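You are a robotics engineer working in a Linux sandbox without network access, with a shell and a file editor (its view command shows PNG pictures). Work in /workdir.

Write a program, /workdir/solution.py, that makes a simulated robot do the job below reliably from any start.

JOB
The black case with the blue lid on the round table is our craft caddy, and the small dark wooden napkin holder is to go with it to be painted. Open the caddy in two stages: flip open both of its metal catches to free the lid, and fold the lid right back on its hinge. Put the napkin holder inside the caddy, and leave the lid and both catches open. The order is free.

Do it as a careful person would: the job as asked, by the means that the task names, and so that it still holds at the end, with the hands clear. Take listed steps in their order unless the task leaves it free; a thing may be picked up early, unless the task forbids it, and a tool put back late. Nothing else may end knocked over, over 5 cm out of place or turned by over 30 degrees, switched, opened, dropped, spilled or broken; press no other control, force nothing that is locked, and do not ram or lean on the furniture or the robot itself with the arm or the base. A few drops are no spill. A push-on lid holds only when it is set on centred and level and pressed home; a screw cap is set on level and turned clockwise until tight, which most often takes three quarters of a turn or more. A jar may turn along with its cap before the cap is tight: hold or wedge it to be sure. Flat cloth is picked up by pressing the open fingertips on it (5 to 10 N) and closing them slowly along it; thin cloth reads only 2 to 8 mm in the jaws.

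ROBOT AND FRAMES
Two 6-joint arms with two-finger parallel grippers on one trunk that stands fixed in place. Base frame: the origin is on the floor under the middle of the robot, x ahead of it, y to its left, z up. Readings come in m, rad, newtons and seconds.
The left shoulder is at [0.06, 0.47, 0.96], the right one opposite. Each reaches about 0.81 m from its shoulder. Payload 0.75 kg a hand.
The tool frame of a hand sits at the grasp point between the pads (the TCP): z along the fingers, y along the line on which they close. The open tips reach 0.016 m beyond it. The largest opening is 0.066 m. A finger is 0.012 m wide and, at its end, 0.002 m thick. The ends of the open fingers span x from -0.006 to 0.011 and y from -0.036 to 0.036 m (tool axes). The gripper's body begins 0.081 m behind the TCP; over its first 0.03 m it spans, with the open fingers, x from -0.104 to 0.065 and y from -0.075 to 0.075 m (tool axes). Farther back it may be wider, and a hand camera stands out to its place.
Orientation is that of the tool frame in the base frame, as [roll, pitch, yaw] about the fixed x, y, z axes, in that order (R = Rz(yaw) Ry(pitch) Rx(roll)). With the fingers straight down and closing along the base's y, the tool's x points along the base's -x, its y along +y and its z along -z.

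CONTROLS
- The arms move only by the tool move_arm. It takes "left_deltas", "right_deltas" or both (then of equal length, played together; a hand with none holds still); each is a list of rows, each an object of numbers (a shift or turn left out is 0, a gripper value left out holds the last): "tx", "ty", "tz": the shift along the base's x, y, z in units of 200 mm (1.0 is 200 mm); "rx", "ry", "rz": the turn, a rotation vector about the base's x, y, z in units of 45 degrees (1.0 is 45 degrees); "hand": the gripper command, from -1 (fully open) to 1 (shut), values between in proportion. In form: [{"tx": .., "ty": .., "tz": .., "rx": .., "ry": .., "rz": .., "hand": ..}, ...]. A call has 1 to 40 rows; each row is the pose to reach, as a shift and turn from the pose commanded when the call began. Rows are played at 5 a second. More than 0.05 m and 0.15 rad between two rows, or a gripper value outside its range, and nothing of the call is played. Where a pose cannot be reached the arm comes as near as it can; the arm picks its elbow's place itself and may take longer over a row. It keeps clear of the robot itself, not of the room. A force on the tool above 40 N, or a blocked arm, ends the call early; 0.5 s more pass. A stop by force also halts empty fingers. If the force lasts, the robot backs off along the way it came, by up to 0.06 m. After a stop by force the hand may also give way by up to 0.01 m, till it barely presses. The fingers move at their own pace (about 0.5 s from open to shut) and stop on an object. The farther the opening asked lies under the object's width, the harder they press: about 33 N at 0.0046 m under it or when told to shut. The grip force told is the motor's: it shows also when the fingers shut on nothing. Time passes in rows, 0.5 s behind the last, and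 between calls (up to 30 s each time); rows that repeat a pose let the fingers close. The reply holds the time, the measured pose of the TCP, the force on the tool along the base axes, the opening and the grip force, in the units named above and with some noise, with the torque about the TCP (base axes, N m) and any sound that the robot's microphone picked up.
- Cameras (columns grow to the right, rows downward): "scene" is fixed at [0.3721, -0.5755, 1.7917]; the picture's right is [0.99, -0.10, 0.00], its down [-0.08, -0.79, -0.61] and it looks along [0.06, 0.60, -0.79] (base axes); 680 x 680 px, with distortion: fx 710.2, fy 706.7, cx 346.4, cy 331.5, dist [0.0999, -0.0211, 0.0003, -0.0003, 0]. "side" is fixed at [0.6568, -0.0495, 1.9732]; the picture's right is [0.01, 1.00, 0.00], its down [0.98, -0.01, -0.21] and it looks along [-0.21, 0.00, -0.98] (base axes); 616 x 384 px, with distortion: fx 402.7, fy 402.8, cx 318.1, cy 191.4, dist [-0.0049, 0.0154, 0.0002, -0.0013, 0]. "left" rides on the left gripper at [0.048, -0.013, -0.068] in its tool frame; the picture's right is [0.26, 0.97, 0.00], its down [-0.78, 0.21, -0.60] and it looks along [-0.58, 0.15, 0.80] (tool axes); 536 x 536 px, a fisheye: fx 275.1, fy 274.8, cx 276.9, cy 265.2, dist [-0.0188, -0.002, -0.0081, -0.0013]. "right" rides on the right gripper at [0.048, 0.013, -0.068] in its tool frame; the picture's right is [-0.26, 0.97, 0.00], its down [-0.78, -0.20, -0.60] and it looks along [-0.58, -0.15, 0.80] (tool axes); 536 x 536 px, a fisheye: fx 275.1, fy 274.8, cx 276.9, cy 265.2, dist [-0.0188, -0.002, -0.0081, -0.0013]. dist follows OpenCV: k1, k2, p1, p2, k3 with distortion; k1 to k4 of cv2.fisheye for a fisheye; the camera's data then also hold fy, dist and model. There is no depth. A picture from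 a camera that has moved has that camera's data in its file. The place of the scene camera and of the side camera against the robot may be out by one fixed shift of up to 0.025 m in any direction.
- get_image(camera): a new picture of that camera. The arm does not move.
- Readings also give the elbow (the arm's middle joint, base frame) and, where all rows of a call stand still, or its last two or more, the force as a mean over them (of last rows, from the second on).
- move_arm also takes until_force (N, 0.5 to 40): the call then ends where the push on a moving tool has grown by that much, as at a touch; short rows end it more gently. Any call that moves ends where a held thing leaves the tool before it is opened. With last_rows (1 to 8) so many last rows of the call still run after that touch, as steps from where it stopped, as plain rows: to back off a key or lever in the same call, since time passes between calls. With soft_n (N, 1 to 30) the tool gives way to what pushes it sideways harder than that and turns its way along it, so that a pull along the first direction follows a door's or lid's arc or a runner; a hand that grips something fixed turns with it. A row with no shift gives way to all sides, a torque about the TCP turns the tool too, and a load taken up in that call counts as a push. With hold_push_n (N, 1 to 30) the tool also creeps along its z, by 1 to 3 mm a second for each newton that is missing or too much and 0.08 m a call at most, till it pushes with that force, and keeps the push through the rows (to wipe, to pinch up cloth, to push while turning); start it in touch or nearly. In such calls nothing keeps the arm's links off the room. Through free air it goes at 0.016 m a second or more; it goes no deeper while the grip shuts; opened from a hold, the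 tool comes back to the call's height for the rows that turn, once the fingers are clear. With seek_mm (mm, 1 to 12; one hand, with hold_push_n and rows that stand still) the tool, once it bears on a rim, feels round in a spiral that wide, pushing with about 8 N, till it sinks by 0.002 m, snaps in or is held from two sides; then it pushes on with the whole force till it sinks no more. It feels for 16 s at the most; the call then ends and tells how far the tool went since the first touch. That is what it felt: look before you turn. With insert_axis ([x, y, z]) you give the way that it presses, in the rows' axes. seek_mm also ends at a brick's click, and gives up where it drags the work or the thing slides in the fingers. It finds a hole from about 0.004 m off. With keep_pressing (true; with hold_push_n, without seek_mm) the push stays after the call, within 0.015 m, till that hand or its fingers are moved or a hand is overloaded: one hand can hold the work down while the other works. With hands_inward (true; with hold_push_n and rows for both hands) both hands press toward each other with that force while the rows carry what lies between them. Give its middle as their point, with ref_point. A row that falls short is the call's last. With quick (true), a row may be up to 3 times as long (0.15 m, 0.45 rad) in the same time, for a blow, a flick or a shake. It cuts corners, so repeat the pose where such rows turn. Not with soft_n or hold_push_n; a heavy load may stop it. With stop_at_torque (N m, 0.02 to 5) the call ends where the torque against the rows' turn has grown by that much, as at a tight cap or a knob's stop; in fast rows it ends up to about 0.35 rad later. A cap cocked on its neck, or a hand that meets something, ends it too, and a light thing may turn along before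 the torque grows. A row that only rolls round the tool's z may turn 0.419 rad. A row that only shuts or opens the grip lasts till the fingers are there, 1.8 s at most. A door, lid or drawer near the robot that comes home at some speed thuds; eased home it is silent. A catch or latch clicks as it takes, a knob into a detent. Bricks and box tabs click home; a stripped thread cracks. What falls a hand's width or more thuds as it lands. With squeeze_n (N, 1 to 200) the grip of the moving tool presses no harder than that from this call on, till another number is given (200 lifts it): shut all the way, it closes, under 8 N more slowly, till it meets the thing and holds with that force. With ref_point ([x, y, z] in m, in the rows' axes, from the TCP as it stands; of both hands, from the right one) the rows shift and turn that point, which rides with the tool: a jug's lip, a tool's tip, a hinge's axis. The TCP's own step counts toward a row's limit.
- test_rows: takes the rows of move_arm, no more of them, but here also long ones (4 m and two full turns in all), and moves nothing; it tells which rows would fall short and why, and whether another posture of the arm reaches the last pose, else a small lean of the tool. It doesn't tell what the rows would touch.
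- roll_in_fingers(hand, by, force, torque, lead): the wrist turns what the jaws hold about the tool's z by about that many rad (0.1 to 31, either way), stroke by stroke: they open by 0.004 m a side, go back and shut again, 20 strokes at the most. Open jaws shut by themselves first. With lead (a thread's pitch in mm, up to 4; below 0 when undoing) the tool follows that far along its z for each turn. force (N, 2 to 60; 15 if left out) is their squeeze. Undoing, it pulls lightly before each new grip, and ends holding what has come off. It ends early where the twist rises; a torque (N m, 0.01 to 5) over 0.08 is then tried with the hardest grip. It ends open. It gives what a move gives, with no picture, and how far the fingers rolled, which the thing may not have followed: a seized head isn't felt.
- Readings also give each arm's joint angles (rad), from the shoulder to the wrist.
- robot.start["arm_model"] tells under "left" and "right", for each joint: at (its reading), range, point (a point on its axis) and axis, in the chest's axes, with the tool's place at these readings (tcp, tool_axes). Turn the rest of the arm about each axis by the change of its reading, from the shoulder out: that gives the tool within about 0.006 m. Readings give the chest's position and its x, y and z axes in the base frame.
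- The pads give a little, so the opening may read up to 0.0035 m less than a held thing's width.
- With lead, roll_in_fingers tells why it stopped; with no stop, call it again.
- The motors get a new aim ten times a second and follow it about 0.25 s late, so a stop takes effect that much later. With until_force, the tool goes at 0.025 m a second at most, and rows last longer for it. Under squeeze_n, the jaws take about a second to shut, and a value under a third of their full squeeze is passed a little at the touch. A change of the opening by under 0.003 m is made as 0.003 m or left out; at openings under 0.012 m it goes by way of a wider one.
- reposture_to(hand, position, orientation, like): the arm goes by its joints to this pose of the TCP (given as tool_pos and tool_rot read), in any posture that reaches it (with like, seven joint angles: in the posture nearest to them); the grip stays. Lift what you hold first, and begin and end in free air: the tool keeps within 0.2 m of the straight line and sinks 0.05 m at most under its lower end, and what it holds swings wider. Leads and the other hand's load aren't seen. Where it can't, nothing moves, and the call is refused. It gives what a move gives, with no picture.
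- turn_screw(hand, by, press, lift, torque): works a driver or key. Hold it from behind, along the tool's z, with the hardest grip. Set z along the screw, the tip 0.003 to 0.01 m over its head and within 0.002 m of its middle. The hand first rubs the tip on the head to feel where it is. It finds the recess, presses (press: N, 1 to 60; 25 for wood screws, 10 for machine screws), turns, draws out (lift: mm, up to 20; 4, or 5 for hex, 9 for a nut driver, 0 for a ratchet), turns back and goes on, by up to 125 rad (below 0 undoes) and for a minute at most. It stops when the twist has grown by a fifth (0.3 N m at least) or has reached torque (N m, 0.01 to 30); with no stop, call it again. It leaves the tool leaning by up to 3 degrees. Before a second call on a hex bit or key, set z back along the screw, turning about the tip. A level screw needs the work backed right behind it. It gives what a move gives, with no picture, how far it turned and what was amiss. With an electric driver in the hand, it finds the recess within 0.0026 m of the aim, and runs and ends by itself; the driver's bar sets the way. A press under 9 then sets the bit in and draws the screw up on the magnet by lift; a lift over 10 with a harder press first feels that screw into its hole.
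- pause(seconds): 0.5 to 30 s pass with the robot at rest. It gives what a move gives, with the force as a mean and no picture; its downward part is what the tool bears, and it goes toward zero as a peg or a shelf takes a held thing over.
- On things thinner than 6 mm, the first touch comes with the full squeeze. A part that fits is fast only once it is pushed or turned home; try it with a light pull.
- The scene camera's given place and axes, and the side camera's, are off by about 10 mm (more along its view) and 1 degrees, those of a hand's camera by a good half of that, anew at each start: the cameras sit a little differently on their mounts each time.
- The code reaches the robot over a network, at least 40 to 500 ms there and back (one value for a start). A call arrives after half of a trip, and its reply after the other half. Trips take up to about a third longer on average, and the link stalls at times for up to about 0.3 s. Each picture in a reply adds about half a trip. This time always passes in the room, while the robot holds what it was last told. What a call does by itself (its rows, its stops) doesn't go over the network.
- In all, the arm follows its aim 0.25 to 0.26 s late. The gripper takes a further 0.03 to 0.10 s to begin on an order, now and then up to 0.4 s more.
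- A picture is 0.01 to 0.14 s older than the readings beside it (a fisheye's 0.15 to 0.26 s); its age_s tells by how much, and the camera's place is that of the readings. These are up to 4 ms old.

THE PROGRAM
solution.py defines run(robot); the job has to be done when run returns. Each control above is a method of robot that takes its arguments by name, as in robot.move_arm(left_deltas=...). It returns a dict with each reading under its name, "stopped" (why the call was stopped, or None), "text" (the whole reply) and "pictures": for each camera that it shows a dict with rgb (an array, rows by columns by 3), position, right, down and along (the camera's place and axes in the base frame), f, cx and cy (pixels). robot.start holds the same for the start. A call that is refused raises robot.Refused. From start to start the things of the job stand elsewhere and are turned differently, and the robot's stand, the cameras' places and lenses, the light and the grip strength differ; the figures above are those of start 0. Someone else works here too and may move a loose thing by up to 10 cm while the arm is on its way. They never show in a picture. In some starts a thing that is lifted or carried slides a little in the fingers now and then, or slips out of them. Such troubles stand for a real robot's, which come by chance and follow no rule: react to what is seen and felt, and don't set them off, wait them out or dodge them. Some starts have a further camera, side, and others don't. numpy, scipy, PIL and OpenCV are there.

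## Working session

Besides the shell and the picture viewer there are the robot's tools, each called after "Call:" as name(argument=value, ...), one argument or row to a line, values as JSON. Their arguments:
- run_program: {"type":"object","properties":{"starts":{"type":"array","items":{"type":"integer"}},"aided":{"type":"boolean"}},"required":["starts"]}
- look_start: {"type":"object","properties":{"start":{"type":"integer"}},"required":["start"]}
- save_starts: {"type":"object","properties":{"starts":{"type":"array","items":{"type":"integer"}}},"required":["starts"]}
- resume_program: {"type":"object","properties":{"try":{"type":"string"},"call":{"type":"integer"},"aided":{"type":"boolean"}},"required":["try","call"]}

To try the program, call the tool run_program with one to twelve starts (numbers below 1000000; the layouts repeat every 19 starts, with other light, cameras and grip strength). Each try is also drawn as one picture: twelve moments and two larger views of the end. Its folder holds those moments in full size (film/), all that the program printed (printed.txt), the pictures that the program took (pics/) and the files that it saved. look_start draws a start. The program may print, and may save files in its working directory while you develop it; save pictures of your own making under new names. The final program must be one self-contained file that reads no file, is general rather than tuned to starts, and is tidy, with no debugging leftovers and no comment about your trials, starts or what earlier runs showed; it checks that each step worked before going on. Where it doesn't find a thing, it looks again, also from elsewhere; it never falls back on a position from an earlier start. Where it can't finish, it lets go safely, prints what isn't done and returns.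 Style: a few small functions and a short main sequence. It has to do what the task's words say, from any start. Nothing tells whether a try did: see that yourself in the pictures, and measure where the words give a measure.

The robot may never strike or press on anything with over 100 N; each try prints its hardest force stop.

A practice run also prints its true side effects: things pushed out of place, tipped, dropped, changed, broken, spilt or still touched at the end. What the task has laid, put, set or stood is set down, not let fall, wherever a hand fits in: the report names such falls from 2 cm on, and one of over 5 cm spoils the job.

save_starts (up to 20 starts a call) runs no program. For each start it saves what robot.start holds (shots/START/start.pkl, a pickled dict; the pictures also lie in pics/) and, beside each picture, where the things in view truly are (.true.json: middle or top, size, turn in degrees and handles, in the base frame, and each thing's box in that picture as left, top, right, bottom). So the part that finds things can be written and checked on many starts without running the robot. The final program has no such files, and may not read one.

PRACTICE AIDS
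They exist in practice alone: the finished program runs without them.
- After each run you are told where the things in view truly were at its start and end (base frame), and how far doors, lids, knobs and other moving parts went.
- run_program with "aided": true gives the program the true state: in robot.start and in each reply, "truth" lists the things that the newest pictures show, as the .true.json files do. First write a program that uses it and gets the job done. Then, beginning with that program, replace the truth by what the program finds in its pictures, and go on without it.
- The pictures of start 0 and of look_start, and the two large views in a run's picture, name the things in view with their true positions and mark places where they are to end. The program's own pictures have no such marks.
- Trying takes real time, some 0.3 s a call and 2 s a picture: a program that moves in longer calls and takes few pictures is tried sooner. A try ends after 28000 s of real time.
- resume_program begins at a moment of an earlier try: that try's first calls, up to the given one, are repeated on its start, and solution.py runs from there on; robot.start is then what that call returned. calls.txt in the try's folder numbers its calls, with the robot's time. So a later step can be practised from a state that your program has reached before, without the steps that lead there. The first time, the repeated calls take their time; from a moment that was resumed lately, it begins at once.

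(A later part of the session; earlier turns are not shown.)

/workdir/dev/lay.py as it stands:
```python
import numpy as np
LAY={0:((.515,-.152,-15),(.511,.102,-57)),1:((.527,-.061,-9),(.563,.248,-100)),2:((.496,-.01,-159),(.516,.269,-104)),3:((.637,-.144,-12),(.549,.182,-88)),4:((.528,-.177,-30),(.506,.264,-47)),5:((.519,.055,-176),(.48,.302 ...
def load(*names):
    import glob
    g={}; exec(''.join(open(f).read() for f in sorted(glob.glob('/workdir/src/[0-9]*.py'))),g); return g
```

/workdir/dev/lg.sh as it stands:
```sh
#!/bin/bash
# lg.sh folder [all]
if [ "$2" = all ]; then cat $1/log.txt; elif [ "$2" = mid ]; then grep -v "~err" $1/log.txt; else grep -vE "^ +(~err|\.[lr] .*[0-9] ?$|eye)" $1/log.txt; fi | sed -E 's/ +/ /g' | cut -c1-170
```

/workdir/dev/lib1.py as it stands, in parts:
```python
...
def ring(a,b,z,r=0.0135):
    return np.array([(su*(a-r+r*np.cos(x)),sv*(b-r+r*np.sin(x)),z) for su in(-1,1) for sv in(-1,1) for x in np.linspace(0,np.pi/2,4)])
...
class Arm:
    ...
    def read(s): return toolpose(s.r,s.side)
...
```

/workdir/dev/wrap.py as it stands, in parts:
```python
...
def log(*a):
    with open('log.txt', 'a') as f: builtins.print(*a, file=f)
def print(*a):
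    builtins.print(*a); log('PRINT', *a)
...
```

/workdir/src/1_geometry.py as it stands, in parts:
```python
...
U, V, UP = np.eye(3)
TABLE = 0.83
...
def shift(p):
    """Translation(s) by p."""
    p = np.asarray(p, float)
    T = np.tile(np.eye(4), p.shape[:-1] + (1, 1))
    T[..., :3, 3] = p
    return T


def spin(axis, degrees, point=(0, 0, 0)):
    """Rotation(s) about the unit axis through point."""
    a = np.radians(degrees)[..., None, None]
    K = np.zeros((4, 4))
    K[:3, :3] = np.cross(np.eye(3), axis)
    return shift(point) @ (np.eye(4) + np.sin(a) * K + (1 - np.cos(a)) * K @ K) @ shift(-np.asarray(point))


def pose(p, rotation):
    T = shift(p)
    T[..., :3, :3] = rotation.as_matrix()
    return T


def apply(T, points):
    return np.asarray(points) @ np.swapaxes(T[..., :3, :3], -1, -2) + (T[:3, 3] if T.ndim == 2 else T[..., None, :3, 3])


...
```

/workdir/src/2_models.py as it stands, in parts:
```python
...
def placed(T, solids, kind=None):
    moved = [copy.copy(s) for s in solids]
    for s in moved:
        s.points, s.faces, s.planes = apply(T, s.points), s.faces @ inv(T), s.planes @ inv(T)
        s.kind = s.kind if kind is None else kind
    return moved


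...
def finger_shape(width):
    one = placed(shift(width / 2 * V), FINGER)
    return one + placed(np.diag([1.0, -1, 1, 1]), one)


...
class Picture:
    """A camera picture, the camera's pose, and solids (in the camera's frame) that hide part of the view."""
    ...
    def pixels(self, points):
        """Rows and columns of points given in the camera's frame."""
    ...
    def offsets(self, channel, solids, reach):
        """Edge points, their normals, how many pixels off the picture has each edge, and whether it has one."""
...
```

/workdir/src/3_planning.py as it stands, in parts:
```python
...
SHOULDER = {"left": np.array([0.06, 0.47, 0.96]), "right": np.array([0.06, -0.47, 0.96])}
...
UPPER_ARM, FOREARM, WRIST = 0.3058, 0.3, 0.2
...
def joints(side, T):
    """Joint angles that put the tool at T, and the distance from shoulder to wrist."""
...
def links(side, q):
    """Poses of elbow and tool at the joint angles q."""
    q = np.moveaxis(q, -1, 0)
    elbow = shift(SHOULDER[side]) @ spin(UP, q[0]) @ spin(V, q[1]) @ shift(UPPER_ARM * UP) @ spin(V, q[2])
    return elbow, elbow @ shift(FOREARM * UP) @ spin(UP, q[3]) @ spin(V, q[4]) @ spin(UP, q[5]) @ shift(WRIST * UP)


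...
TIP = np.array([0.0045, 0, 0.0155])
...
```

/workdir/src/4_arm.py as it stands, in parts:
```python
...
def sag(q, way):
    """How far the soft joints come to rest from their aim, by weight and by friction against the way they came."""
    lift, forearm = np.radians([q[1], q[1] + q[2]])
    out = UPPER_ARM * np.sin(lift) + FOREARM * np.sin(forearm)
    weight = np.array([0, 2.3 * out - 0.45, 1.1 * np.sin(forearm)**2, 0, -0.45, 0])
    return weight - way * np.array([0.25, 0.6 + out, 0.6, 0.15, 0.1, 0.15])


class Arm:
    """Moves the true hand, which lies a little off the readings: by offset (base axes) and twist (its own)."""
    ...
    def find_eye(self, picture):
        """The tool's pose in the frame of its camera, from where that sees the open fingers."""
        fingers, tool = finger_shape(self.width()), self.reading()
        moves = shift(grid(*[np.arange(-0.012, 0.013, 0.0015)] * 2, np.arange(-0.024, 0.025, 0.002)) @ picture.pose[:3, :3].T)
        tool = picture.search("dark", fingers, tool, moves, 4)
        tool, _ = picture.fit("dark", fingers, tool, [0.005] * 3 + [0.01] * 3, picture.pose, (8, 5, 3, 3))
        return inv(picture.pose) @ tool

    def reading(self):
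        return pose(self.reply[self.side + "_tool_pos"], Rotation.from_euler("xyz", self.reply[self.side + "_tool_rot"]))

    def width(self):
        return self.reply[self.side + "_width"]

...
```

View /workdir/view/g.png

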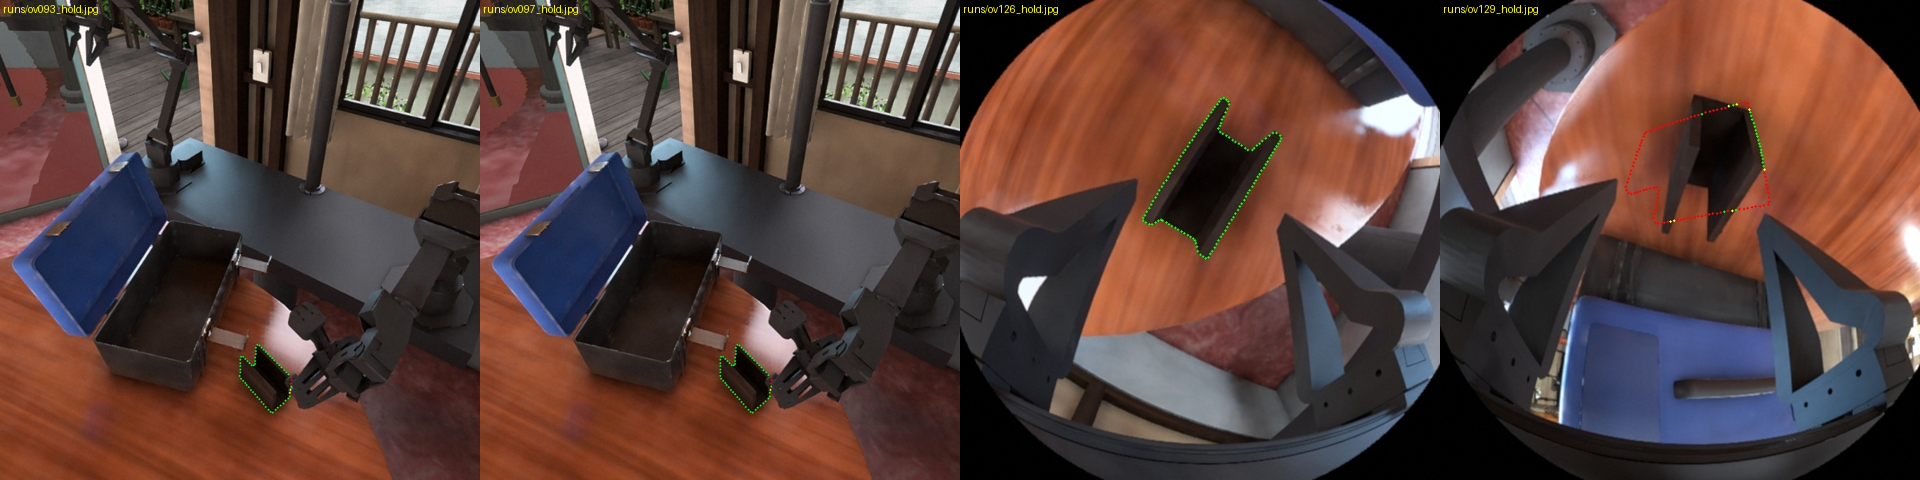

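```bash
cd /workdir && dev/lg.sh runs/020_start14 | grep -vE "route|eye|holder m|register" | cut -c1-125 | head -36; echo ---- 7;  dev/lg.sh runs/020_start7 mid | grep -B4 -A2 "PRINT" | cut -c1-110; echo ---- 18; dev/lg.sh runs/020_start18 mid | grep -vE "route|eye" | cut -c1-110 | sed -n '/== open_lid/,/== pick/p' | head -90
```

```text
 track m0.90 (0.491,0.087,6) away 0 TRUE -0 -0 -0 too[0.492, 0.087, 0.891]7.0/0 nap[0.573, 0.325, 0.867]-168.0/0
== slide_caddy #8
 track m0.41 (0.567,-0.038,10) away 147 TRUE -0 -0 -0 too[0.476, -0.055, 0.891]10.0/0 nap[0.573, 0.325, 0.867]-168.0/0
== release_catch #21 0.112 0
PRINT Setback: a catch is out of reach.
 track m0.84 (0.473,-0.054,10) away 147 TRUE -0 -0 -0 too[0.476, -0.055, 0.891]10.0/0 nap[0.573, 0.325, 0.867]-168.0/0
== release_catch #22 0.112 1
 plan a catch right cost 7.4 z [ 0.54 0.12 -0.83] d0.590
 track m0.67 (0.473,-0.054,10) away 147 TRUE -0 0 -0 too[0.476, -0.055, 0.891]10.0/0 nap[0.573, 0.325, 0.867]-168.0/0
 catches [0.0, 0.0] TRUE -0 0 -0 too[0.476, -0.055, 0.891]10.0/0 nap[0.573, 0.325, 0.867]-168.0/0
PRINT Setback: a catch stays shut.
 track m0.67 (0.473,-0.054,10) away 147 TRUE -0 0 -0 too[0.476, -0.055, 0.891]10.0/0 nap[0.573, 0.325, 0.867]-168.0/0
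== release_catch #34 0.112 2
 plan a catch right cost 7.3 z [ 0.54 0.12 -0.83] d0.590
 track m0.65 (0.474,-0.054,10) away 147 TRUE -0 14 -0 too[0.477, -0.055, 0.891]10.0/0 nap[0.573, 0.325, 0.867]-168.0/0
 catches [0.0, 12.0] TRUE -0 14 -0 too[0.477, -0.055, 0.891]10.0/0 nap[0.573, 0.325, 0.867]-168.0/0
== fold_catch #45 0.112
 plan a catch right cost 1.6 z [ 0.59 0.33 -0.74] d0.551
 track m0.60 (0.474,-0.055,10) away 147 TRUE -0 95 -0 too[0.477, -0.055, 0.891]10.0/0 nap[0.573, 0.325, 0.867]-168.0/0
 catches [0.0, 22.0] TRUE -0 95 -0 too[0.477, -0.055, 0.891]10.0/0 nap[0.573, 0.325, 0.867]-168.0/0
 track m0.65 (0.474,-0.055,10) away 147 TRUE -0 95 -0 too[0.477, -0.055, 0.891]10.0/0 nap[0.573, 0.325, 0.867]-168.0/0
== release_catch #56 -0.112 0
 plan a catch right cost 0.4 z [ 0.28 -0.18 -0.94] d0.529
 track m0.79 (0.477,-0.048,8) away 143 TRUE 23 95 -0 too[0.479, -0.049, 0.891]9.0/0 nap[0.573, 0.325, 0.867]-168.0/0
 catches [22.0, 95.0] TRUE 23 95 -0 too[0.479, -0.049, 0.891]9.0/0 nap[0.573, 0.325, 0.867]-168.0/0
== fold_catch #68 -0.112
 plan a catch right cost 0.2 z [ 0.1 0.14 -0.98] d0.524
 track m0.80 (0.477,-0.048,8) away 143 TRUE 95 95 -0 too[0.479, -0.049, 0.891]9.0/0 nap[0.573, 0.325, 0.867]-168.0/0
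 catches [22.0, 95.0] TRUE 95 95 -0 too[0.479, -0.049, 0.891]9.0/0 nap[0.573, 0.325, 0.867]-168.0/0
== open_lid #79 0
 track m0.83 (0.477,-0.048,8) away 143 TRUE 95 95 -0 too[0.479, -0.049, 0.891]9.0/0 nap[0.573, 0.325, 0.867]-168.0/0
 plan the lid right cost 0.8 z [-0.17 0.98 -0.14] d0.536
== swing_by_lip #83
 lid 105.0 TRUE 95 95 105 too[0.479, -0.049, 0.891]9.0/0 nap[0.573, 0.325, 0.867]-168.0/0
 track m0.71 (0.477,-0.049,8) away 144 TRUE 95 95 105 too[0.479, -0.049, 0.891]9.0/0 nap[0.573, 0.325, 0.867]-168.0/0
 track m0.71 (0.477,-0.049,8) away 144 TRUE 95 95 105 too[0.479, -0.049, 0.891]9.0/0 nap[0.573, 0.325, 0.867]-168.0/0
---- 7
 > stopped in row 20 (right hand): the force on the tool passed its limit at 48 N (the readings are from after
 .r #59 n28 tip[ 111 -125 184] F[-9 -5 -4] w0.0 d0.481 stopped in row 20 (right hand): the force on the tool p
 > stopped in row 5 (right hand): the force on the tool passed its limit at 45 N (the readings are from after 
 .r #60 n13 tip[ 110 -127 184] F[-8 -4 -4] w0.0 d0.483 stopped in row 5 (right hand): the force on the tool pa
PRINT Setback: the right arm is blocked.
 track m0.73 (0.513,-0.342,178) away 120 TRUE 95 24 -0 too[0.511, -0.344, 0.891]179.0/0 nap[0.569, 0.132, 0.86
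== fold_catch #61 0.112
---- 18
== open_lid #79 0
 track m0.77 (0.478,-0.177,-148) away 141 TRUE 95 95 -0 too[0.478, -0.179, 0.891]-148.0/0 nap[0.475, 0.3, 0.86
 holder m0.85 (0.471,0.304,104) z0.830 TRUE 95 95 -0 too[0.478, -0.179, 0.891]-148.0/0 nap[0.475, 0.3, 0.867]1
== slide_caddy #81
 .r #82 n11 tip[ 79 -1 249] F[12 10 8] w65.6 d0.445 
 register r #83 m0.75 off[ 0.9 0.9 -2.6] tw[-0.9 0.4 -1.5]
 .r #84 n3 tip[ 58 1 214] F[1 2 8] w49.7 d0.436 
 .r #85 n2 tip[ 57 1 211] F[-7 -3 0] w49.7 d0.436 
 .r #86 n2 tip[ 55 1 212] F[-9 -6 -5] w49.7 d0.438 
 .r #87 n2 tip[ 55 1 212] F[-5 -5 -4] w49.7 d0.438 
 .r #88 n5 tip[ 33 -2 190] F[2 2 8] w49.7 d0.438 
 .r #89 n3 tip[ 33 -1 190] F[-1 0 7] w21.9 d0.437 
 .r #90 n17 tip[-87 -19 185] F[-22 -18 -10] w21.9 d0.541 
 .r #91 n3 tip[-88 -19 185] F[9 7 6] w49.7 d0.541 
 .r #92 n4 tip[-56 -21 237] F[ 2 1 -7] w49.7 d0.539 
 track m0.71 (0.562,-0.101,-148) away 34 TRUE 95 95 -0 too[0.563, -0.105, 0.891]-149.0/0 nap[0.475, 0.3, 0.867
 plan the lid right cost 2.8 z [-0.53 0. -0.85] d0.562
 .r #94 n5 tip[ 60 -7 251] F[17 13 5] w49.7 d0.540 
 .r #95 n7 tip[ 72 -5 263] F[18 14 8] w65.9 d0.538 
 .r #96 n2 tip[ 75 -2 259] F[11 7 4] w65.9 d0.537 
 register r #97 m0.77 off[ 0.4 1.4 -2.5] tw[-0.9 0.5 -1.6]
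== swing_by_handle #97
 .r #98 n3 tip[ 50 -2 214] F[0 1 5] w49.7 d0.536 
 .r #99 n2 tip[ 49 1 212] F[7 5 8] w49.7 d0.535 
 .r #100 n2 tip[ 49 1 211] F[8 8 7] w49.7 d0.535 
 .r #101 n2 tip[ 49 1 209] F[13 11 7] w49.7 d0.534 
 .r #102 n5 tip[ 30 1 195] F[-16 -11 -5] w49.7 d0.537 
 .r #103 n3 tip[ 29 0 195] F[-12 -10 0] w21.6 d0.538 
 > heard: click
 > stopped in row 10 (right hand): the held thing left the tool; the commanded pose is now the measured one
 .r #104 n22 tip[ 28 81 253] F[3 0 0] w0.0 d0.549 stopped in row 10 (right hand): the held thing left the tool
 .r #105 n13 tip[ 31 186 227] F[-26 1 -4] w0.0 d0.555 
 .r #106 n3 tip[ 31 186 227] F[4 0 1] w49.7 d0.555 
 .r #107 n3 tip[ 61 225 231] F[14 0 -2] w49.7 d0.556 
 .r #108 n5 tip[ 78 245 255] F[ 2 2 -6] w49.7 d0.555 
 .r #109 n37 tip[441 161 468] F[ 5 -3 18] w65.6 d0.527 
 .r #110 n2 tip[437 161 462] F[ 4 2 16] w65.6 d0.523 
 lid 0.0 TRUE 95 95 -0 too[0.564, -0.105, 0.891]-149.0/0 nap[0.475, 0.3, 0.867]103.0/0
 track m0.74 (0.563,-0.102,-148) away 33 TRUE 95 95 -0 too[0.564, -0.105, 0.891]-149.0/0 nap[0.475, 0.3, 0.867
PRINT Setback: the lid isn't right back.
== open_lid #112 1
 track m0.74 (0.563,-0.102,-148) away 33 TRUE 95 95 -0 too[0.564, -0.105, 0.891]-149.0/0 nap[0.475, 0.3, 0.867
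 holder m0.85 (0.471,0.304,104) z0.830 TRUE 95 95 -0 too[0.564, -0.105, 0.891]-149.0/0 nap[0.475, 0.3, 0.867]1
== slide_caddy #114
 .r #115 n20 tip[ 83 -4 266] F[-9 -8 -4] w65.6 d0.531 
 .r #116 n2 tip[ 79 -3 255] F[-14 -9 -7] w65.6 d0.532 
 register r #117 m0.75 off[ 0.2 1.5 -2.6] tw[-1. 0.4 -1.5]
 .r #118 n3 tip[ 56 1 215] F[0 1 7] w49.7 d0.530 
 .r #119 n5 tip[ 37 3 181] F[-18 -13 -5] w49.7 d0.532 
 .r #120 n3 tip[ 35 1 181] F[2 1 6] w21.6 d0.533 
 .r #121 n3 tip[ 27 2 181] F[-23 -15 1] w21.9 d0.540 
 .r #122 n3 tip[ 26 2 181] F[9 8 5] w49.7 d0.540 
 .r #123 n4 tip[ 55 4 231] F[17 12 5] w49.7 d0.540 
 track m0.71 (0.571,-0.099,-148) away 25 TRUE 95 95 -0 too[0.572, -0.102, 0.891]-148.0/0 nap[0.475, 0.3, 0.867
 plan the lid right cost 3.4 z [-0.53 0. -0.85] d0.573
 .r #125 n5 tip[ 67 2 239] F[ -2 -1 -10] w49.7 d0.542 
 .r #126 n7 tip[ 72 -1 253] F[ 1 -2 -10] w65.6 d0.545 
 register r #127 m0.74 off[ 0.6 1.5 -2.5] tw[-0.9 0.5 -1.6]
== swing_by_handle #127
 .r #128 n3 tip[ 53 -1 216] F[3 3 9] w49.7 d0.541 
 .r #129 n2 tip[ 52 1 209] F[-17 -15 -9] w49.7 d0.541 
 .r #130 n2 tip[ 51 1 211] F[-16 -12 -8] w49.7 d0.542 
 .r #131 n2 tip[ 49 0 216] F[-18 -14 -9] w49.7 d0.544 
 .r #132 n5 tip[ 28 2 189] F[-16 -11 -5] w49.7 d0.547 
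 .r #133 n3 tip[ 27 0 189] F[-16 -11 -2] w21.9 d0.547 
 .r #134 n22 tip[ 30 204 213] F[-22 -1 -4] w0.0 d0.570 
 .r #135 n3 tip[ 30 203 214] F[12 -1 2] w49.7 d0.570 
 .r #136 n3 tip[ 58 231 217] F[31 -2 0] w49.7 d0.568 
 .r #137 n5 tip[ 75 255 228] F[11 0 -5] w49.7 d0.566 
 .r #138 n37 tip[444 160 464] F[ 7 -2 18] w65.6 d0.528 
 .r #139 n2 tip[446 159 464] F[ 6 -4 16] w65.6 d0.525 
 .r #140 n2 tip[446 158 461] F[ 5 3 18] w65.6 d0.523 
 lid 105.0 TRUE 95 95 105 too[0.574, -0.096, 0.891]-150.0/0 nap[0.475, 0.3, 0.867]103.0/0
 track m0.69 (0.573,-0.092,-149) away 24 TRUE 95 95 105 too[0.574, -0.096, 0.891]-150.0/0 nap[0.475, 0.3, 0.86
 track m0.68 (0.573,-0.092,-149) away 24 TRUE 95 95 105 too[0.574, -0.096, 0.891]-150.0/0 nap[0.475, 0.3, 0.86
 holder m0.85 (0.471,0.304,104) z0.830 TRUE 95 95 105 too[0.574, -0.096, 0.891]-150.0/0 nap[0.475, 0.3, 0.867]
== pick_holder #144
```

```bash
cd /workdir/dev && cat > v3.py <<'E'
from lay import *; globals().update(load()); import pickle,sys
np.set_printoptions(precision=1,suppress=True)
ims=[]
class Rb: pass
for s in range(19):
    r=Rb(); r.start=pickle.load(open(f'/workdir/shots/{s}/start.pkl','rb')); o=f'{s:2}'
    for side in SHOULDER:
        a=Arm(r,side); p=Picture(r.start['pictures'][side]); nominal=inv(p.pose)@a.reading()
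        res=[]
        for mode in (0,1):
            if mode: p.channels['dark']=-60*np.log(np.asarray(p.lens['rgb'],np.float32).max(-1)+12)
            eye=a.find_eye(p); X,N,off,ok=p.offsets('dark',placed(eye,finger_shape(a.width())),3)
            res.append(f"{1000*(apply(eye,TIP)-apply(nominal,TIP))} m{np.mean(ok&(abs(off)<1.3)):.2f}")
            if mode==0 and s in (7,9) and side=='right':
                im=np.ascontiguousarray(np.asarray(p.lens['rgb'])[...,::-1])
                for y,x,e,g in zip(*p.pixels(X),off,ok): cv2.circle(im,(int(round(x)),int(round(y))),1,(0,255,0) if g and abs(e)<1.3 else (0,0,255),-1)
                ims.append(im)
        o+=f' {side[0]} '+' '.join(res)
    print(' '.join(o.split()))
cv2.imwrite('/workdir/view/g.png',np.hstack(ims))
E
python v3.py
```

```text
0 l [-1.4 3.3 -6. ] m0.93 [-1.4 3.3 -6. ] m0.93 r [-2. 3.5 -7.4] m0.81 [-2. 3.4 -7.3] m0.82
1 l [-5.6 -2.8 -0.1] m0.85 [-5.6 -2.8 -0.1] m0.85 r [-1.5 2.3 -2.7] m0.97 [-1.5 2.2 -2.6] m0.96
2 l [-3.1 -2.2 3.9] m0.85 [-3.1 -2.2 3.9] m0.85 r [ 0.6 -0.4 -2.9] m0.93 [ 0.5 -0.6 -2.8] m0.93
3 l [ 0.3 -2.1 11.7] m0.74 [ 0.3 -2.2 11.8] m0.73 r [ 5.6 -8.7 -12.1] m0.77 [ 5.6 -8.9 -11.9] m0.79
4 l [ 3. -2. 1.] m0.89 [ 3. -2. 1.] m0.88 r [ 0.5 -2.5 5.1] m0.79 [ 0.5 -2.7 5.3] m0.80
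5 l [-1.4 -1.8 -3.4] m0.72 [-1.3 -1.8 -3.4] m0.72 r [7.1 5.3 0.8] m0.98 [7.1 5.1 0.9] m0.98
6 l [ 1.6 -5.1 -3.1] m0.73 [ 1.6 -5.1 -3.1] m0.73 r [-4.1 -2.3 2.6] m0.88 [-4.1 -2.5 2.9] m0.87
7 l [-2.1 -5. 4.4] m0.74 [-2.1 -5. 4.5] m0.73 r [ 1.7 1.9 -1.7] m0.64 [-0.1 0.9 5.2] m0.68
8 l [-2.2 -2.6 4. ] m0.85 [-2.2 -2.6 4. ] m0.85 r [-1.1 1.1 1.5] m0.82 [-1.1 0.9 1.6] m0.83
9 l [ 0.6 -4.1 12.2] m0.81 [ 0.6 -4.2 12.3] m0.81 r [ 6.9 2.7 -13.8] m0.67 [ 4.8 -0.8 -3.6] m0.82
10 l [-3.2 2.8 3.3] m0.83 [-3.2 2.8 3.3] m0.83 r [0.6 4.5 9.1] m0.95 [0.5 4.1 9.4] m0.96
11 l [-1.9 -1. 3.2] m0.85 [-1.8 -1. 3.2] m0.85 r [-2. 0.4 0.1] m0.97 [-2.1 0.2 0.3] m0.95
12 l [3.1 3. 2.6] m0.80 [3.1 3. 2.7] m0.80 r [ 6.1 2.3 -0. ] m0.98 [6. 2.1 0.3] m0.93
13 l [-4.9 -0.6 -1.4] m0.73 [-4.9 -0.7 -1.3] m0.72 r [ 3.8 1.7 17.4] m0.98 [ 3.7 1.4 17.8] m0.98
14 l [-1.8 -1.4 0.4] m0.68 [-1.9 -1.5 0.6] m0.67 r [-3. 2.3 0.4] m0.97 [-3. 2.2 0.6] m0.98
15 l [-0.2 -5.4 -2.6] m0.74 [-0.2 -5.4 -2.6] m0.74 r [ 0. 7. -6.3] m0.64 [-1.9 6.3 0.3] m0.78
16 l [-5.6 -4. 2.9] m0.77 [-5.5 -4. 2.8] m0.77 r [ 1.7 3.2 10.5] m0.96 [ 1.7 3.1 10.6] m0.96
17 l [ -3.3 -5.9 -10.3] m0.62 [ -3.3 -5.9 -10.3] m0.62 r [-0.1 0.9 -4.2] m0.98 [-0.1 0.8 -4.1] m0.98
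18 l [-5.3 -2.9 1.4] m0.81 [-5.3 -2.9 1.4] m0.81 r [-0.4 0.7 2.5] m0.94 [-0.4 0.6 2.6] m0.94
```

View /workdir/view/g.png

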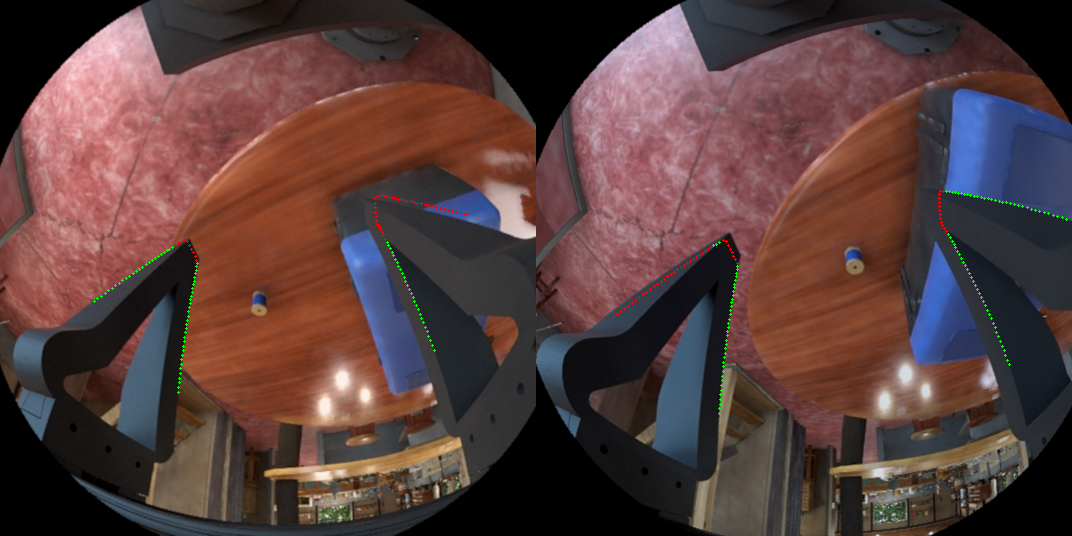

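```bash
cd /workdir/dev && cat > s1.py <<'E'
from lay import *; globals().update(load()); import pickle,glob
np.set_printoptions(precision=2,suppress=True,linewidth=200)
import matplotlib; matplotlib.use('Agg'); import matplotlib.pyplot as plt
fig,ax=plt.subplots(3,4,figsize=(20,12)); D=[]
for n,f in enumerate(sorted(glob.glob('/workdir/runs/02[0]_*/sag.pkl')+glob.glob('/workdir/runs/015_start0/sag.pkl'))):
    last={}
    for side,who,qa,qr,qg,way,bias,ld in pickle.load(open(f,'rb')):
        if side in last and who=='settle': D.append((n,side=='left',*qa,*qr,*(qr-last[side]),*way,ld))
        last[side]=qr
D=np.array(D); qa,qr,dq,way=D[:,2:8],D[:,8:14],D[:,14:20],D[:,20:26]; e=qr-qa
s1=np.sin(np.radians(qr[:,1])); s2=np.sin(np.radians(qr[:,1]+qr[:,2])); out=UPPER_ARM*s1+FOREARM*s2
T=np.array([links('left',q)[1] for q in qr]); rad=np.stack([np.cos(np.radians(qr[:,0])),np.sin(np.radians(qr[:,0]))],1); hz=(T[:,:2,2]*rad).sum(1)
X=[qr[:,0],out+0.1*hz,0.3*s2+0.1*hz,qr[:,3],norm(T[:,:2,2],axis=1),qr[:,5]]
for j in range(6):
    big=abs(dq[:,j])>0.6
    a=ax.flat[2*j]; a.scatter(X[j][big],e[big,j],c=D[big,0],cmap='tab10',s=14); up=big&(way[:,j]>0); a.scatter(X[j][up],e[up,j],facecolors='none',edgecolors='k',s=50); a.set_title(f'j{j} big moves; ring=way+')
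    a=ax.flat[2*j+1]; a.scatter(np.clip(dq[:,j],-2,2),e[:,j],c=D[:,0],cmap='tab10',s=10); a.set_title('vs last change')
plt.tight_layout(); plt.savefig('/workdir/view/g.png',dpi=80)
E
python s1.py
```

```text
Traceback (most recent call last):
  File "/workdir/dev/s1.py", line 3, in <module>
    import matplotlib; matplotlib.use('Agg'); import matplotlib.pyplot as plt
    ^^^^^^^^^^^^^^^^^
ModuleNotFoundError: No module named 'matplotlib'
```

View /workdir/view/g.png

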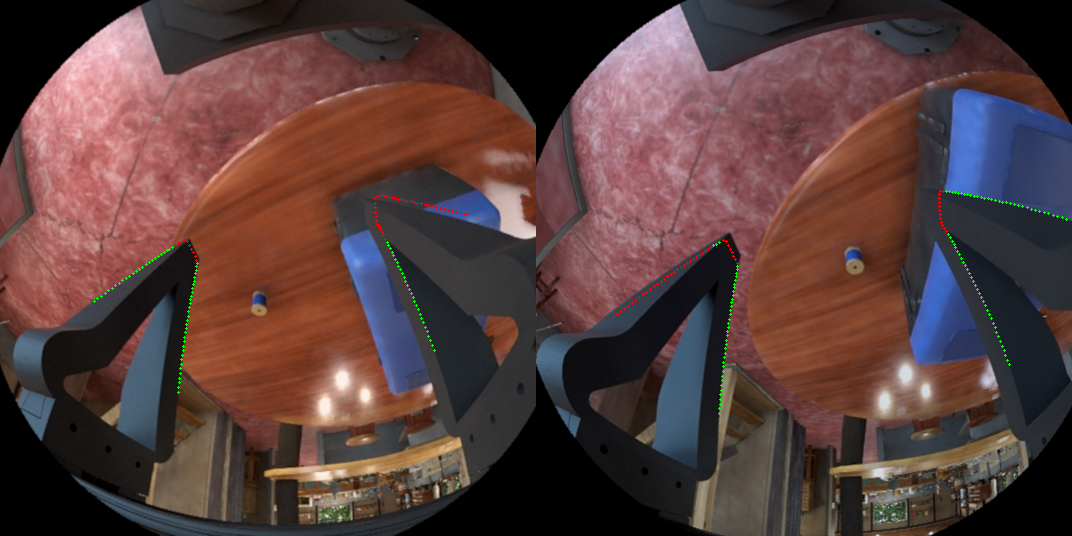

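```bash
cd /workdir/dev && cat > plot.py <<'E'
import cv2,numpy as np
COL=[(180,119,31),(14,127,255),(44,160,44),(40,39,214),(189,103,148),(75,86,140),(194,119,227),(127,127,127),(34,189,188),(207,190,23)]
def panel(x,y,c,ring=None,title='',W=400,H=320):
    im=np.full((H,W,3),255,np.uint8); x0,x1,y0,y1=x.min(),x.max()+1e-9,*np.percentile(y,[0.5,99.5])
    px=lambda a,b:(int(35+(a-x0)/(x1-x0)*(W-45)),int(H-20-(b-y0)/(y1-y0+1e-9)*(H-40)))
    st=10**np.floor(np.log10((y1-y0)/2+1e-9)); st*=5 if (y1-y0)/st>12 else 1
    for t in np.arange(np.ceil(y0/st)*st,y1,st): cv2.line(im,px(x0,t),px(x1,t),(225,)*3); cv2.putText(im,f'{t:.1f}',(0,px(x0,t)[1]+4),0,0.35,0)
    for i in range(len(x)): cv2.circle(im,px(x[i],y[i]),3 if ring is not None and ring[i] else 2,COL[int(c[i])%10],1 if ring is not None and ring[i] else -1)
    cv2.putText(im,f'{title}  x {x0:.2f}..{x1:.2f}',(40,12),0,0.45,0); return im
def save(ps,cols): cv2.imwrite('/workdir/view/g.png',np.vstack([np.hstack(ps[i:i+cols]) for i in range(0,len(ps),cols)]))
E
python - <<'E'
s=open('s1.py').read()
s=s.replace("import matplotlib; matplotlib.use('Agg'); import matplotlib.pyplot as plt","from plot import *").replace("fig,ax=plt.subplots(3,4,figsize=(20,12)); ","")
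s=s[:s.index('for j in range(6):')]+'''ps=[]
for j in range(6):
    big=abs(dq[:,j])>0.6
    ps+=[panel(X[j][big],e[big,j],D[big,0],way[big,j]>0,f'j{j} big; ring=way+'),panel(np.clip(dq[:,j],-2,2),e[:,j],D[:,0],way[:,j]>0,'vs last change')]
save(ps,4)
'''
open('s1.py','w').write(s)
E
python s1.py
```

```text
(no output)
```

View /workdir/view/g.png

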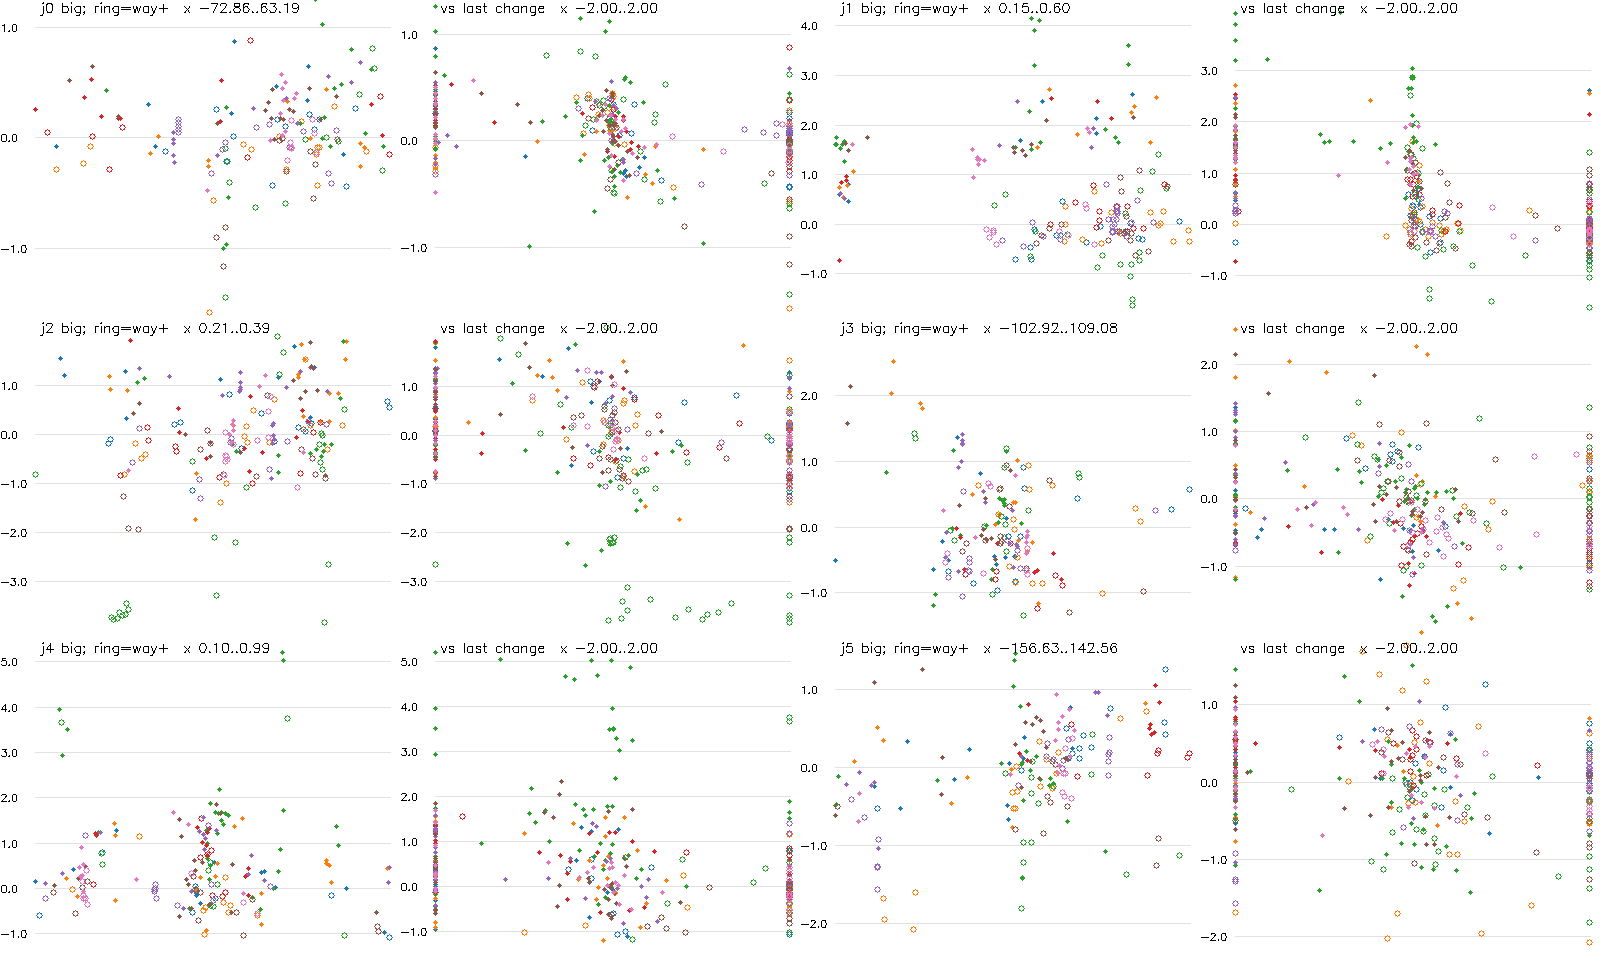

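```bash
cd /workdir/dev && cat > r1.py <<'E'
from lay import *; globals().update(load()); import pickle,glob,sys
from scipy.optimize import least_squares
np.set_printoptions(precision=1,suppress=True,linewidth=200)
for f in sorted(glob.glob(f'/workdir/runs/{sys.argv[1]}_*/reg.pkl')):
    R=pickle.load(open(f,'rb'))
    for side in SHOULDER:
        D=[r for r in R if r['side']==side]
        if len(D)<7: continue
        Q=np.array([joints(side,r['reading'])[0] for r in D]); Tr=np.array([r['reading'] for r in D])
        Tt=np.array([shift([*r['truth']['centre'][:2],TABLE])@spin(UP,float(r['truth']['yaw']))@inv(r['caddy'])@r['tool'] for r in D])
        def diff(A): return np.hstack([1000*(A-Tt)[:,:3,3],np.degrees(Rotation.from_matrix(A[:,:3,:3]@inv(Tt)[:,:3,:3]).as_rotvec())])
        def m0(x): return shift(x[:3]/1000)@Tr@pose(x[6:9]/1000,Rotation.from_rotvec(np.radians(x[3:6])))
        def m1(x): return links(side,Q+x[:6])[1]@pose(x[6:9]/1000,Rotation.from_rotvec(np.radians(x[9:12])))
        def m2(x):
            s=np.zeros_like(Q); s[:,4]=x[12]*norm(Tr[:,:2,2],axis=1); s[:,1]=x[13]*norm(Tr[:,:2,3]-SHOULDER[side][:2],axis=1)
            return links(side,Q+x[:6]+s)[1]@pose(x[6:9]/1000,Rotation.from_rotvec(np.radians(x[9:12])))
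        print(f[-22:-8],side,len(D),'raw',np.sqrt((diff(Tr)**2).mean(0)))
        for m,n,p in ((m0,9,[.1]*3+[.1]*3+[.3]*3),(m1,12,[.2]*6+[.3]*3+[.7]*3)):
            s=least_squares(lambda x:np.r_[(diff(m(x))/[2,2,2,.5,.5,.7]).ravel(),x*p],np.zeros(n),loss='soft_l1')
            print('   ',m.__name__,s.x,'res',1.48*np.median(abs(diff(m(s.x))),0))
print(R[0]['q'])
E
python r1.py 020
```

```text
ns/020_start14 right 12 raw [3.6 4.2 2.5 1.1 1.9 1.5]
    m0 [-2.2  4.7 -1.7  1.6 -1.2  0.6  0.2 -0.1 -2.2] res [2.3 0.5 1.6 0.7 1.1 0.5]
    m1 [ 0.8 -0.7  1.5 -1.6 -1.8  1.5  0.1  1.3 -1.   0.8 -0.4  0.1] res [1.6 1.7 1.8 0.3 0.5 0.4]
ns/020_start18 right 16 raw [2.  2.2 2.6 0.4 0.5 1.4]
    m0 [ 0.3 -2.4 -2.  -0.4  0.4 -1.1 -0.2  0.4  0.6] res [0.9 0.8 0.3 0.3 0.2 0.7]
    m1 [-0.5 -0.2  0.5  0.9 -0.  -1.6 -0.6 -0.2  1.   0.1  0.1 -0.1] res [0.9 1.3 0.5 0.2 0.2 0.4]
uns/020_start2 left 8 raw [4.8 9.  1.3 1.3 2.4 0.7]
    m0 [-6.6 -7.7 -0.5 -1.8  2.2 -0.3  2.3  1.6 -0.5] res [1.5 1.3 1.  0.6 0.1 0.5]
    m1 [-1.1 -0.2  0.7  1.6 -2.5 -1.3 -4.9 -0.3 -1.8 -0.4 -0.1 -0.1] res [1.  1.9 0.4 0.4 0.3 0.4]
uns/020_start3 right 12 raw [2.2 3.1 1.5 2.  0.7 1.5]
    m0 [-0.8  1.8 -2.4 -0.4 -0.3  1.9 -1.3  0.1 -2.9] res [1.  2.  1.7 1.5 0.7 0.5]
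    m1 [-0.2 -0.8  1.4  1.2 -1.7  1.5 -1.3  0.3 -1.7  0.2 -0.5  0.1] res [1.3 1.9 1.  0.2 0.4 0.4]
uns/020_start7 right 14 raw [9.6 7.4 5.9 1.  2.4 0.9]
    m0 [-2.2  5.3  0.9 -0.1 -2.3  1.1  1.6  2.5 -5.6] res [1.1 2.2 3.3 0.8 0.4 0.5]
    m1 [ 0.6 -0.6  0.9  0.  -1.7  1.4  3.2  2.6 -6.1  0.4 -1.3  0.1] res [1.2 3.3 2.1 0.4 0.3 0.6]
uns/020_start9 right 12 raw [6.1 6.2 7.6 1.5 2.5 3.2]
    m0 [ 0.8  2.2  6.1  0.7 -3.1  3.1  1.6  2.2 -0.8] res [1.5 0.9 1.  0.9 0.5 0.6]
    m1 [ 0.8 -0.  -0.9 -1.7 -0.5  3.7  4.5  2.6 -1.5  0.4 -1.3  0.2] res [1.8 0.7 1.5 0.5 0.3 0.5]
[0.269, 0.099, 0.0, 1.14, 0.33, 1.457, 2.021]
```

```bash
cd /workdir && for s in 18 7; do echo "-- $s"; dev/lg.sh runs/020_start$s mid | grep -E "==|track|n2[0-9] tip.* w0.0|n[345] tip.*18[0-9]\] .* w0.0|n9 tip.* w5|plan a" | sed -E 's/ nap.*//; s/too\[[^]]*\]//' | cut -c1-80 | head -32; done; echo -- 14; dev/lg.sh runs/020_start14 mid | sed -n '/release_catch #22/,/fold_catch/p' | grep -E "register|w0.0| n9" | cut -c1-80
```

```text
-- 18
 track m0.70 (0.611,-0.099,-138) away 0 TRUE -0 -0 -0 -138.0/0
== slide_caddy #7
 track m0.76 (0.506,-0.192,-139) away 141 TRUE -0 -0 -0 -139.0/0
== release_catch #17 -0.112 0
 plan a catch right cost 3.5 z [-0.55 0.03 -0.83] d0.566
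 .r #25 n5 tip[-115 -72 183] F[12 11 20] w0.0 d0.550 
 track m0.59 (0.506,-0.193,-139) away 141 TRUE 17 0 -0 -139.0/0
== fold_catch #30 -0.112
 plan a catch right cost 1.9 z [-0.67 0.3 -0.68] d0.551
 .r #41 n28 tip[-108 -165 104] F[4 7 9] w0.0 d0.526 
 track m0.68 (0.506,-0.193,-139) away 141 TRUE 95 -0 -0 -139.0/0
 track m0.72 (0.506,-0.193,-139) away 141 TRUE 95 -0 -0 -139.0/0
== release_catch #46 0.112 0
 plan a catch right cost 0.0 z [ 0. -0.19 -0.98] d0.532
 .r #54 n9 tip[121 -83 185] F[-4 3 7] w53.5 d0.480 
 track m0.73 (0.508,-0.195,-138) away 141 TRUE 95 17 -0 -138.0/0
== fold_catch #58 0.112
 plan a catch right cost 0.2 z [-0.1 0.14 -0.98] d0.519
 .r #66 n28 tip[ 114 -127 180] F[-1 -2 -1] w0.0 d0.467 stopped in row 20 (right 
 track m0.72 (0.478,-0.176,-148) away 141 TRUE 95 18 -0 -148.0/0
== fold_catch #68 0.112
 plan a catch right cost 0.3 z [-0.21 0.14 -0.97] d0.521
 .r #75 n28 tip[ 113 -167 99] F[ 1 4 23] w0.0 d0.454 
 track m0.74 (0.478,-0.177,-148) away 141 TRUE 95 95 -0 -148.0/0
== open_lid #79 0
 track m0.77 (0.478,-0.177,-148) away 141 TRUE 95 95 -0 -148.0/0
== slide_caddy #81
 track m0.71 (0.562,-0.101,-148) away 34 TRUE 95 95 -0 -149.0/0
== swing_by_handle #97
 .r #104 n22 tip[ 28 81 253] F[3 0 0] w0.0 d0.549 stopped in row 10 (right hand)
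 track m0.74 (0.563,-0.102,-148) away 33 TRUE 95 95 -0 -149.0/0
== open_lid #112 1
-- 7
 track m0.85 (0.622,-0.299,-171) away 0 TRUE -0 -0 -0 -170.0/0
== slide_caddy #7
 track m0.71 (0.530,-0.375,-171) away 119 TRUE -0 -0 -0 -170.0/0
== release_catch #16 -0.112 0
 plan a catch right cost 2.0 z [-0.55 -0.07 -0.83] d0.547
 .r #24 n5 tip[-120 -74 182] F[ 5 2 18] w0.0 d0.507 
 .r #25 n9 tip[-122 -85 187] F[-1 4 10] w52.8 d0.506 
 track m0.63 (0.531,-0.376,-172) away 120 TRUE 21 -0 -0 -171.0/0
== fold_catch #29 -0.112
 plan a catch right cost 2.1 z [-0.59 0.22 -0.78] d0.571
 .r #37 n28 tip[-111 -165 107] F[ 6 5 20] w0.0 d0.541 
 track m0.70 (0.531,-0.376,-171) away 119 TRUE 95 -0 -0 -171.0/0
 track m0.75 (0.531,-0.376,-171) away 119 TRUE 95 -0 -0 -171.0/0
== release_catch #42 0.112 0
 plan a catch right cost 0.0 z [ 0. -0.19 -0.98] d0.508
 .r #47 n4 tip[119 -74 186] F[ 6 -1 38] w0.0 d0.451 
 track m0.73 (0.532,-0.378,-171) away 120 TRUE 95 24 -0 -170.0/0
== fold_catch #52 0.112
 plan a catch right cost 0.2 z [ 0. 0.14 -0.99] d0.539
 .r #59 n28 tip[ 111 -125 184] F[-9 -5 -4] w0.0 d0.481 stopped in row 20 (right 
 track m0.73 (0.513,-0.342,178) away 120 TRUE 95 24 -0 179.0/0
== fold_catch #61 0.112
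 plan a catch right cost 0.4 z [-0.21 0.14 -0.97] d0.538
 .r #66 n28 tip[ 114 -166 105] F[ 1 2 24] w0.0 d0.474 
 track m0.75 (0.513,-0.339,177) away 118 TRUE 95 95 -0 178.0/0
== open_lid #70 0
 track m0.76 (0.513,-0.339,177) away 118 TRUE 95 95 -0 178.0/0
== slide_caddy #72
 track m0.77 (0.617,-0.289,177) away 7 TRUE 95 95 -0 178.0/0
== swing_by_handle #88
 track m0.73 (0.614,-0.294,177) away 12 TRUE 95 95 105 178.0/0
 track m0.73 (0.614,-0.294,177) away 12 TRUE 95 95 105 178.0/0
-- 14
 register r #26 m0.75 off[-6.6 3.4 3.1] tw[ 2.1 -1. 0.4]
 .r #27 n4 tip[113 -68 196] F[-22 -15 -8] w0.0 d0.596 
 .r #28 n6 tip[112 -68 184] F[12 7 20] w0.0 d0.580 
 .r #29 n9 tip[116 -75 189] F[14 7 8] w54.6 d0.580 
 register r #33 m0.67 off[-5.2 5.3 3.7] tw[ 2.6 -0.1 -0.2]
 register r #36 m0.73 off[-7. 4.4 0.6] tw[ 2.6 -1.4 1.1]
 .r #37 n4 tip[111 -70 199] F[-25 -19 -11] w0.0 d0.598 
 .r #38 n2 tip[111 -69 194] F[9 7 7] w0.0 d0.597 
 .r #39 n2 tip[111 -73 196] F[-25 -18 -10] w0.0 d0.598 
 .r #40 n6 tip[112 -74 181] F[14 10 19] w0.0 d0.580 
 .r #41 n9 tip[115 -79 187] F[-11 -9 -4] w54.6 d0.580 
 register r #45 m0.74 off[-7.6 4.1 0.4] tw[ 2.7 -1.4 1.2]
```

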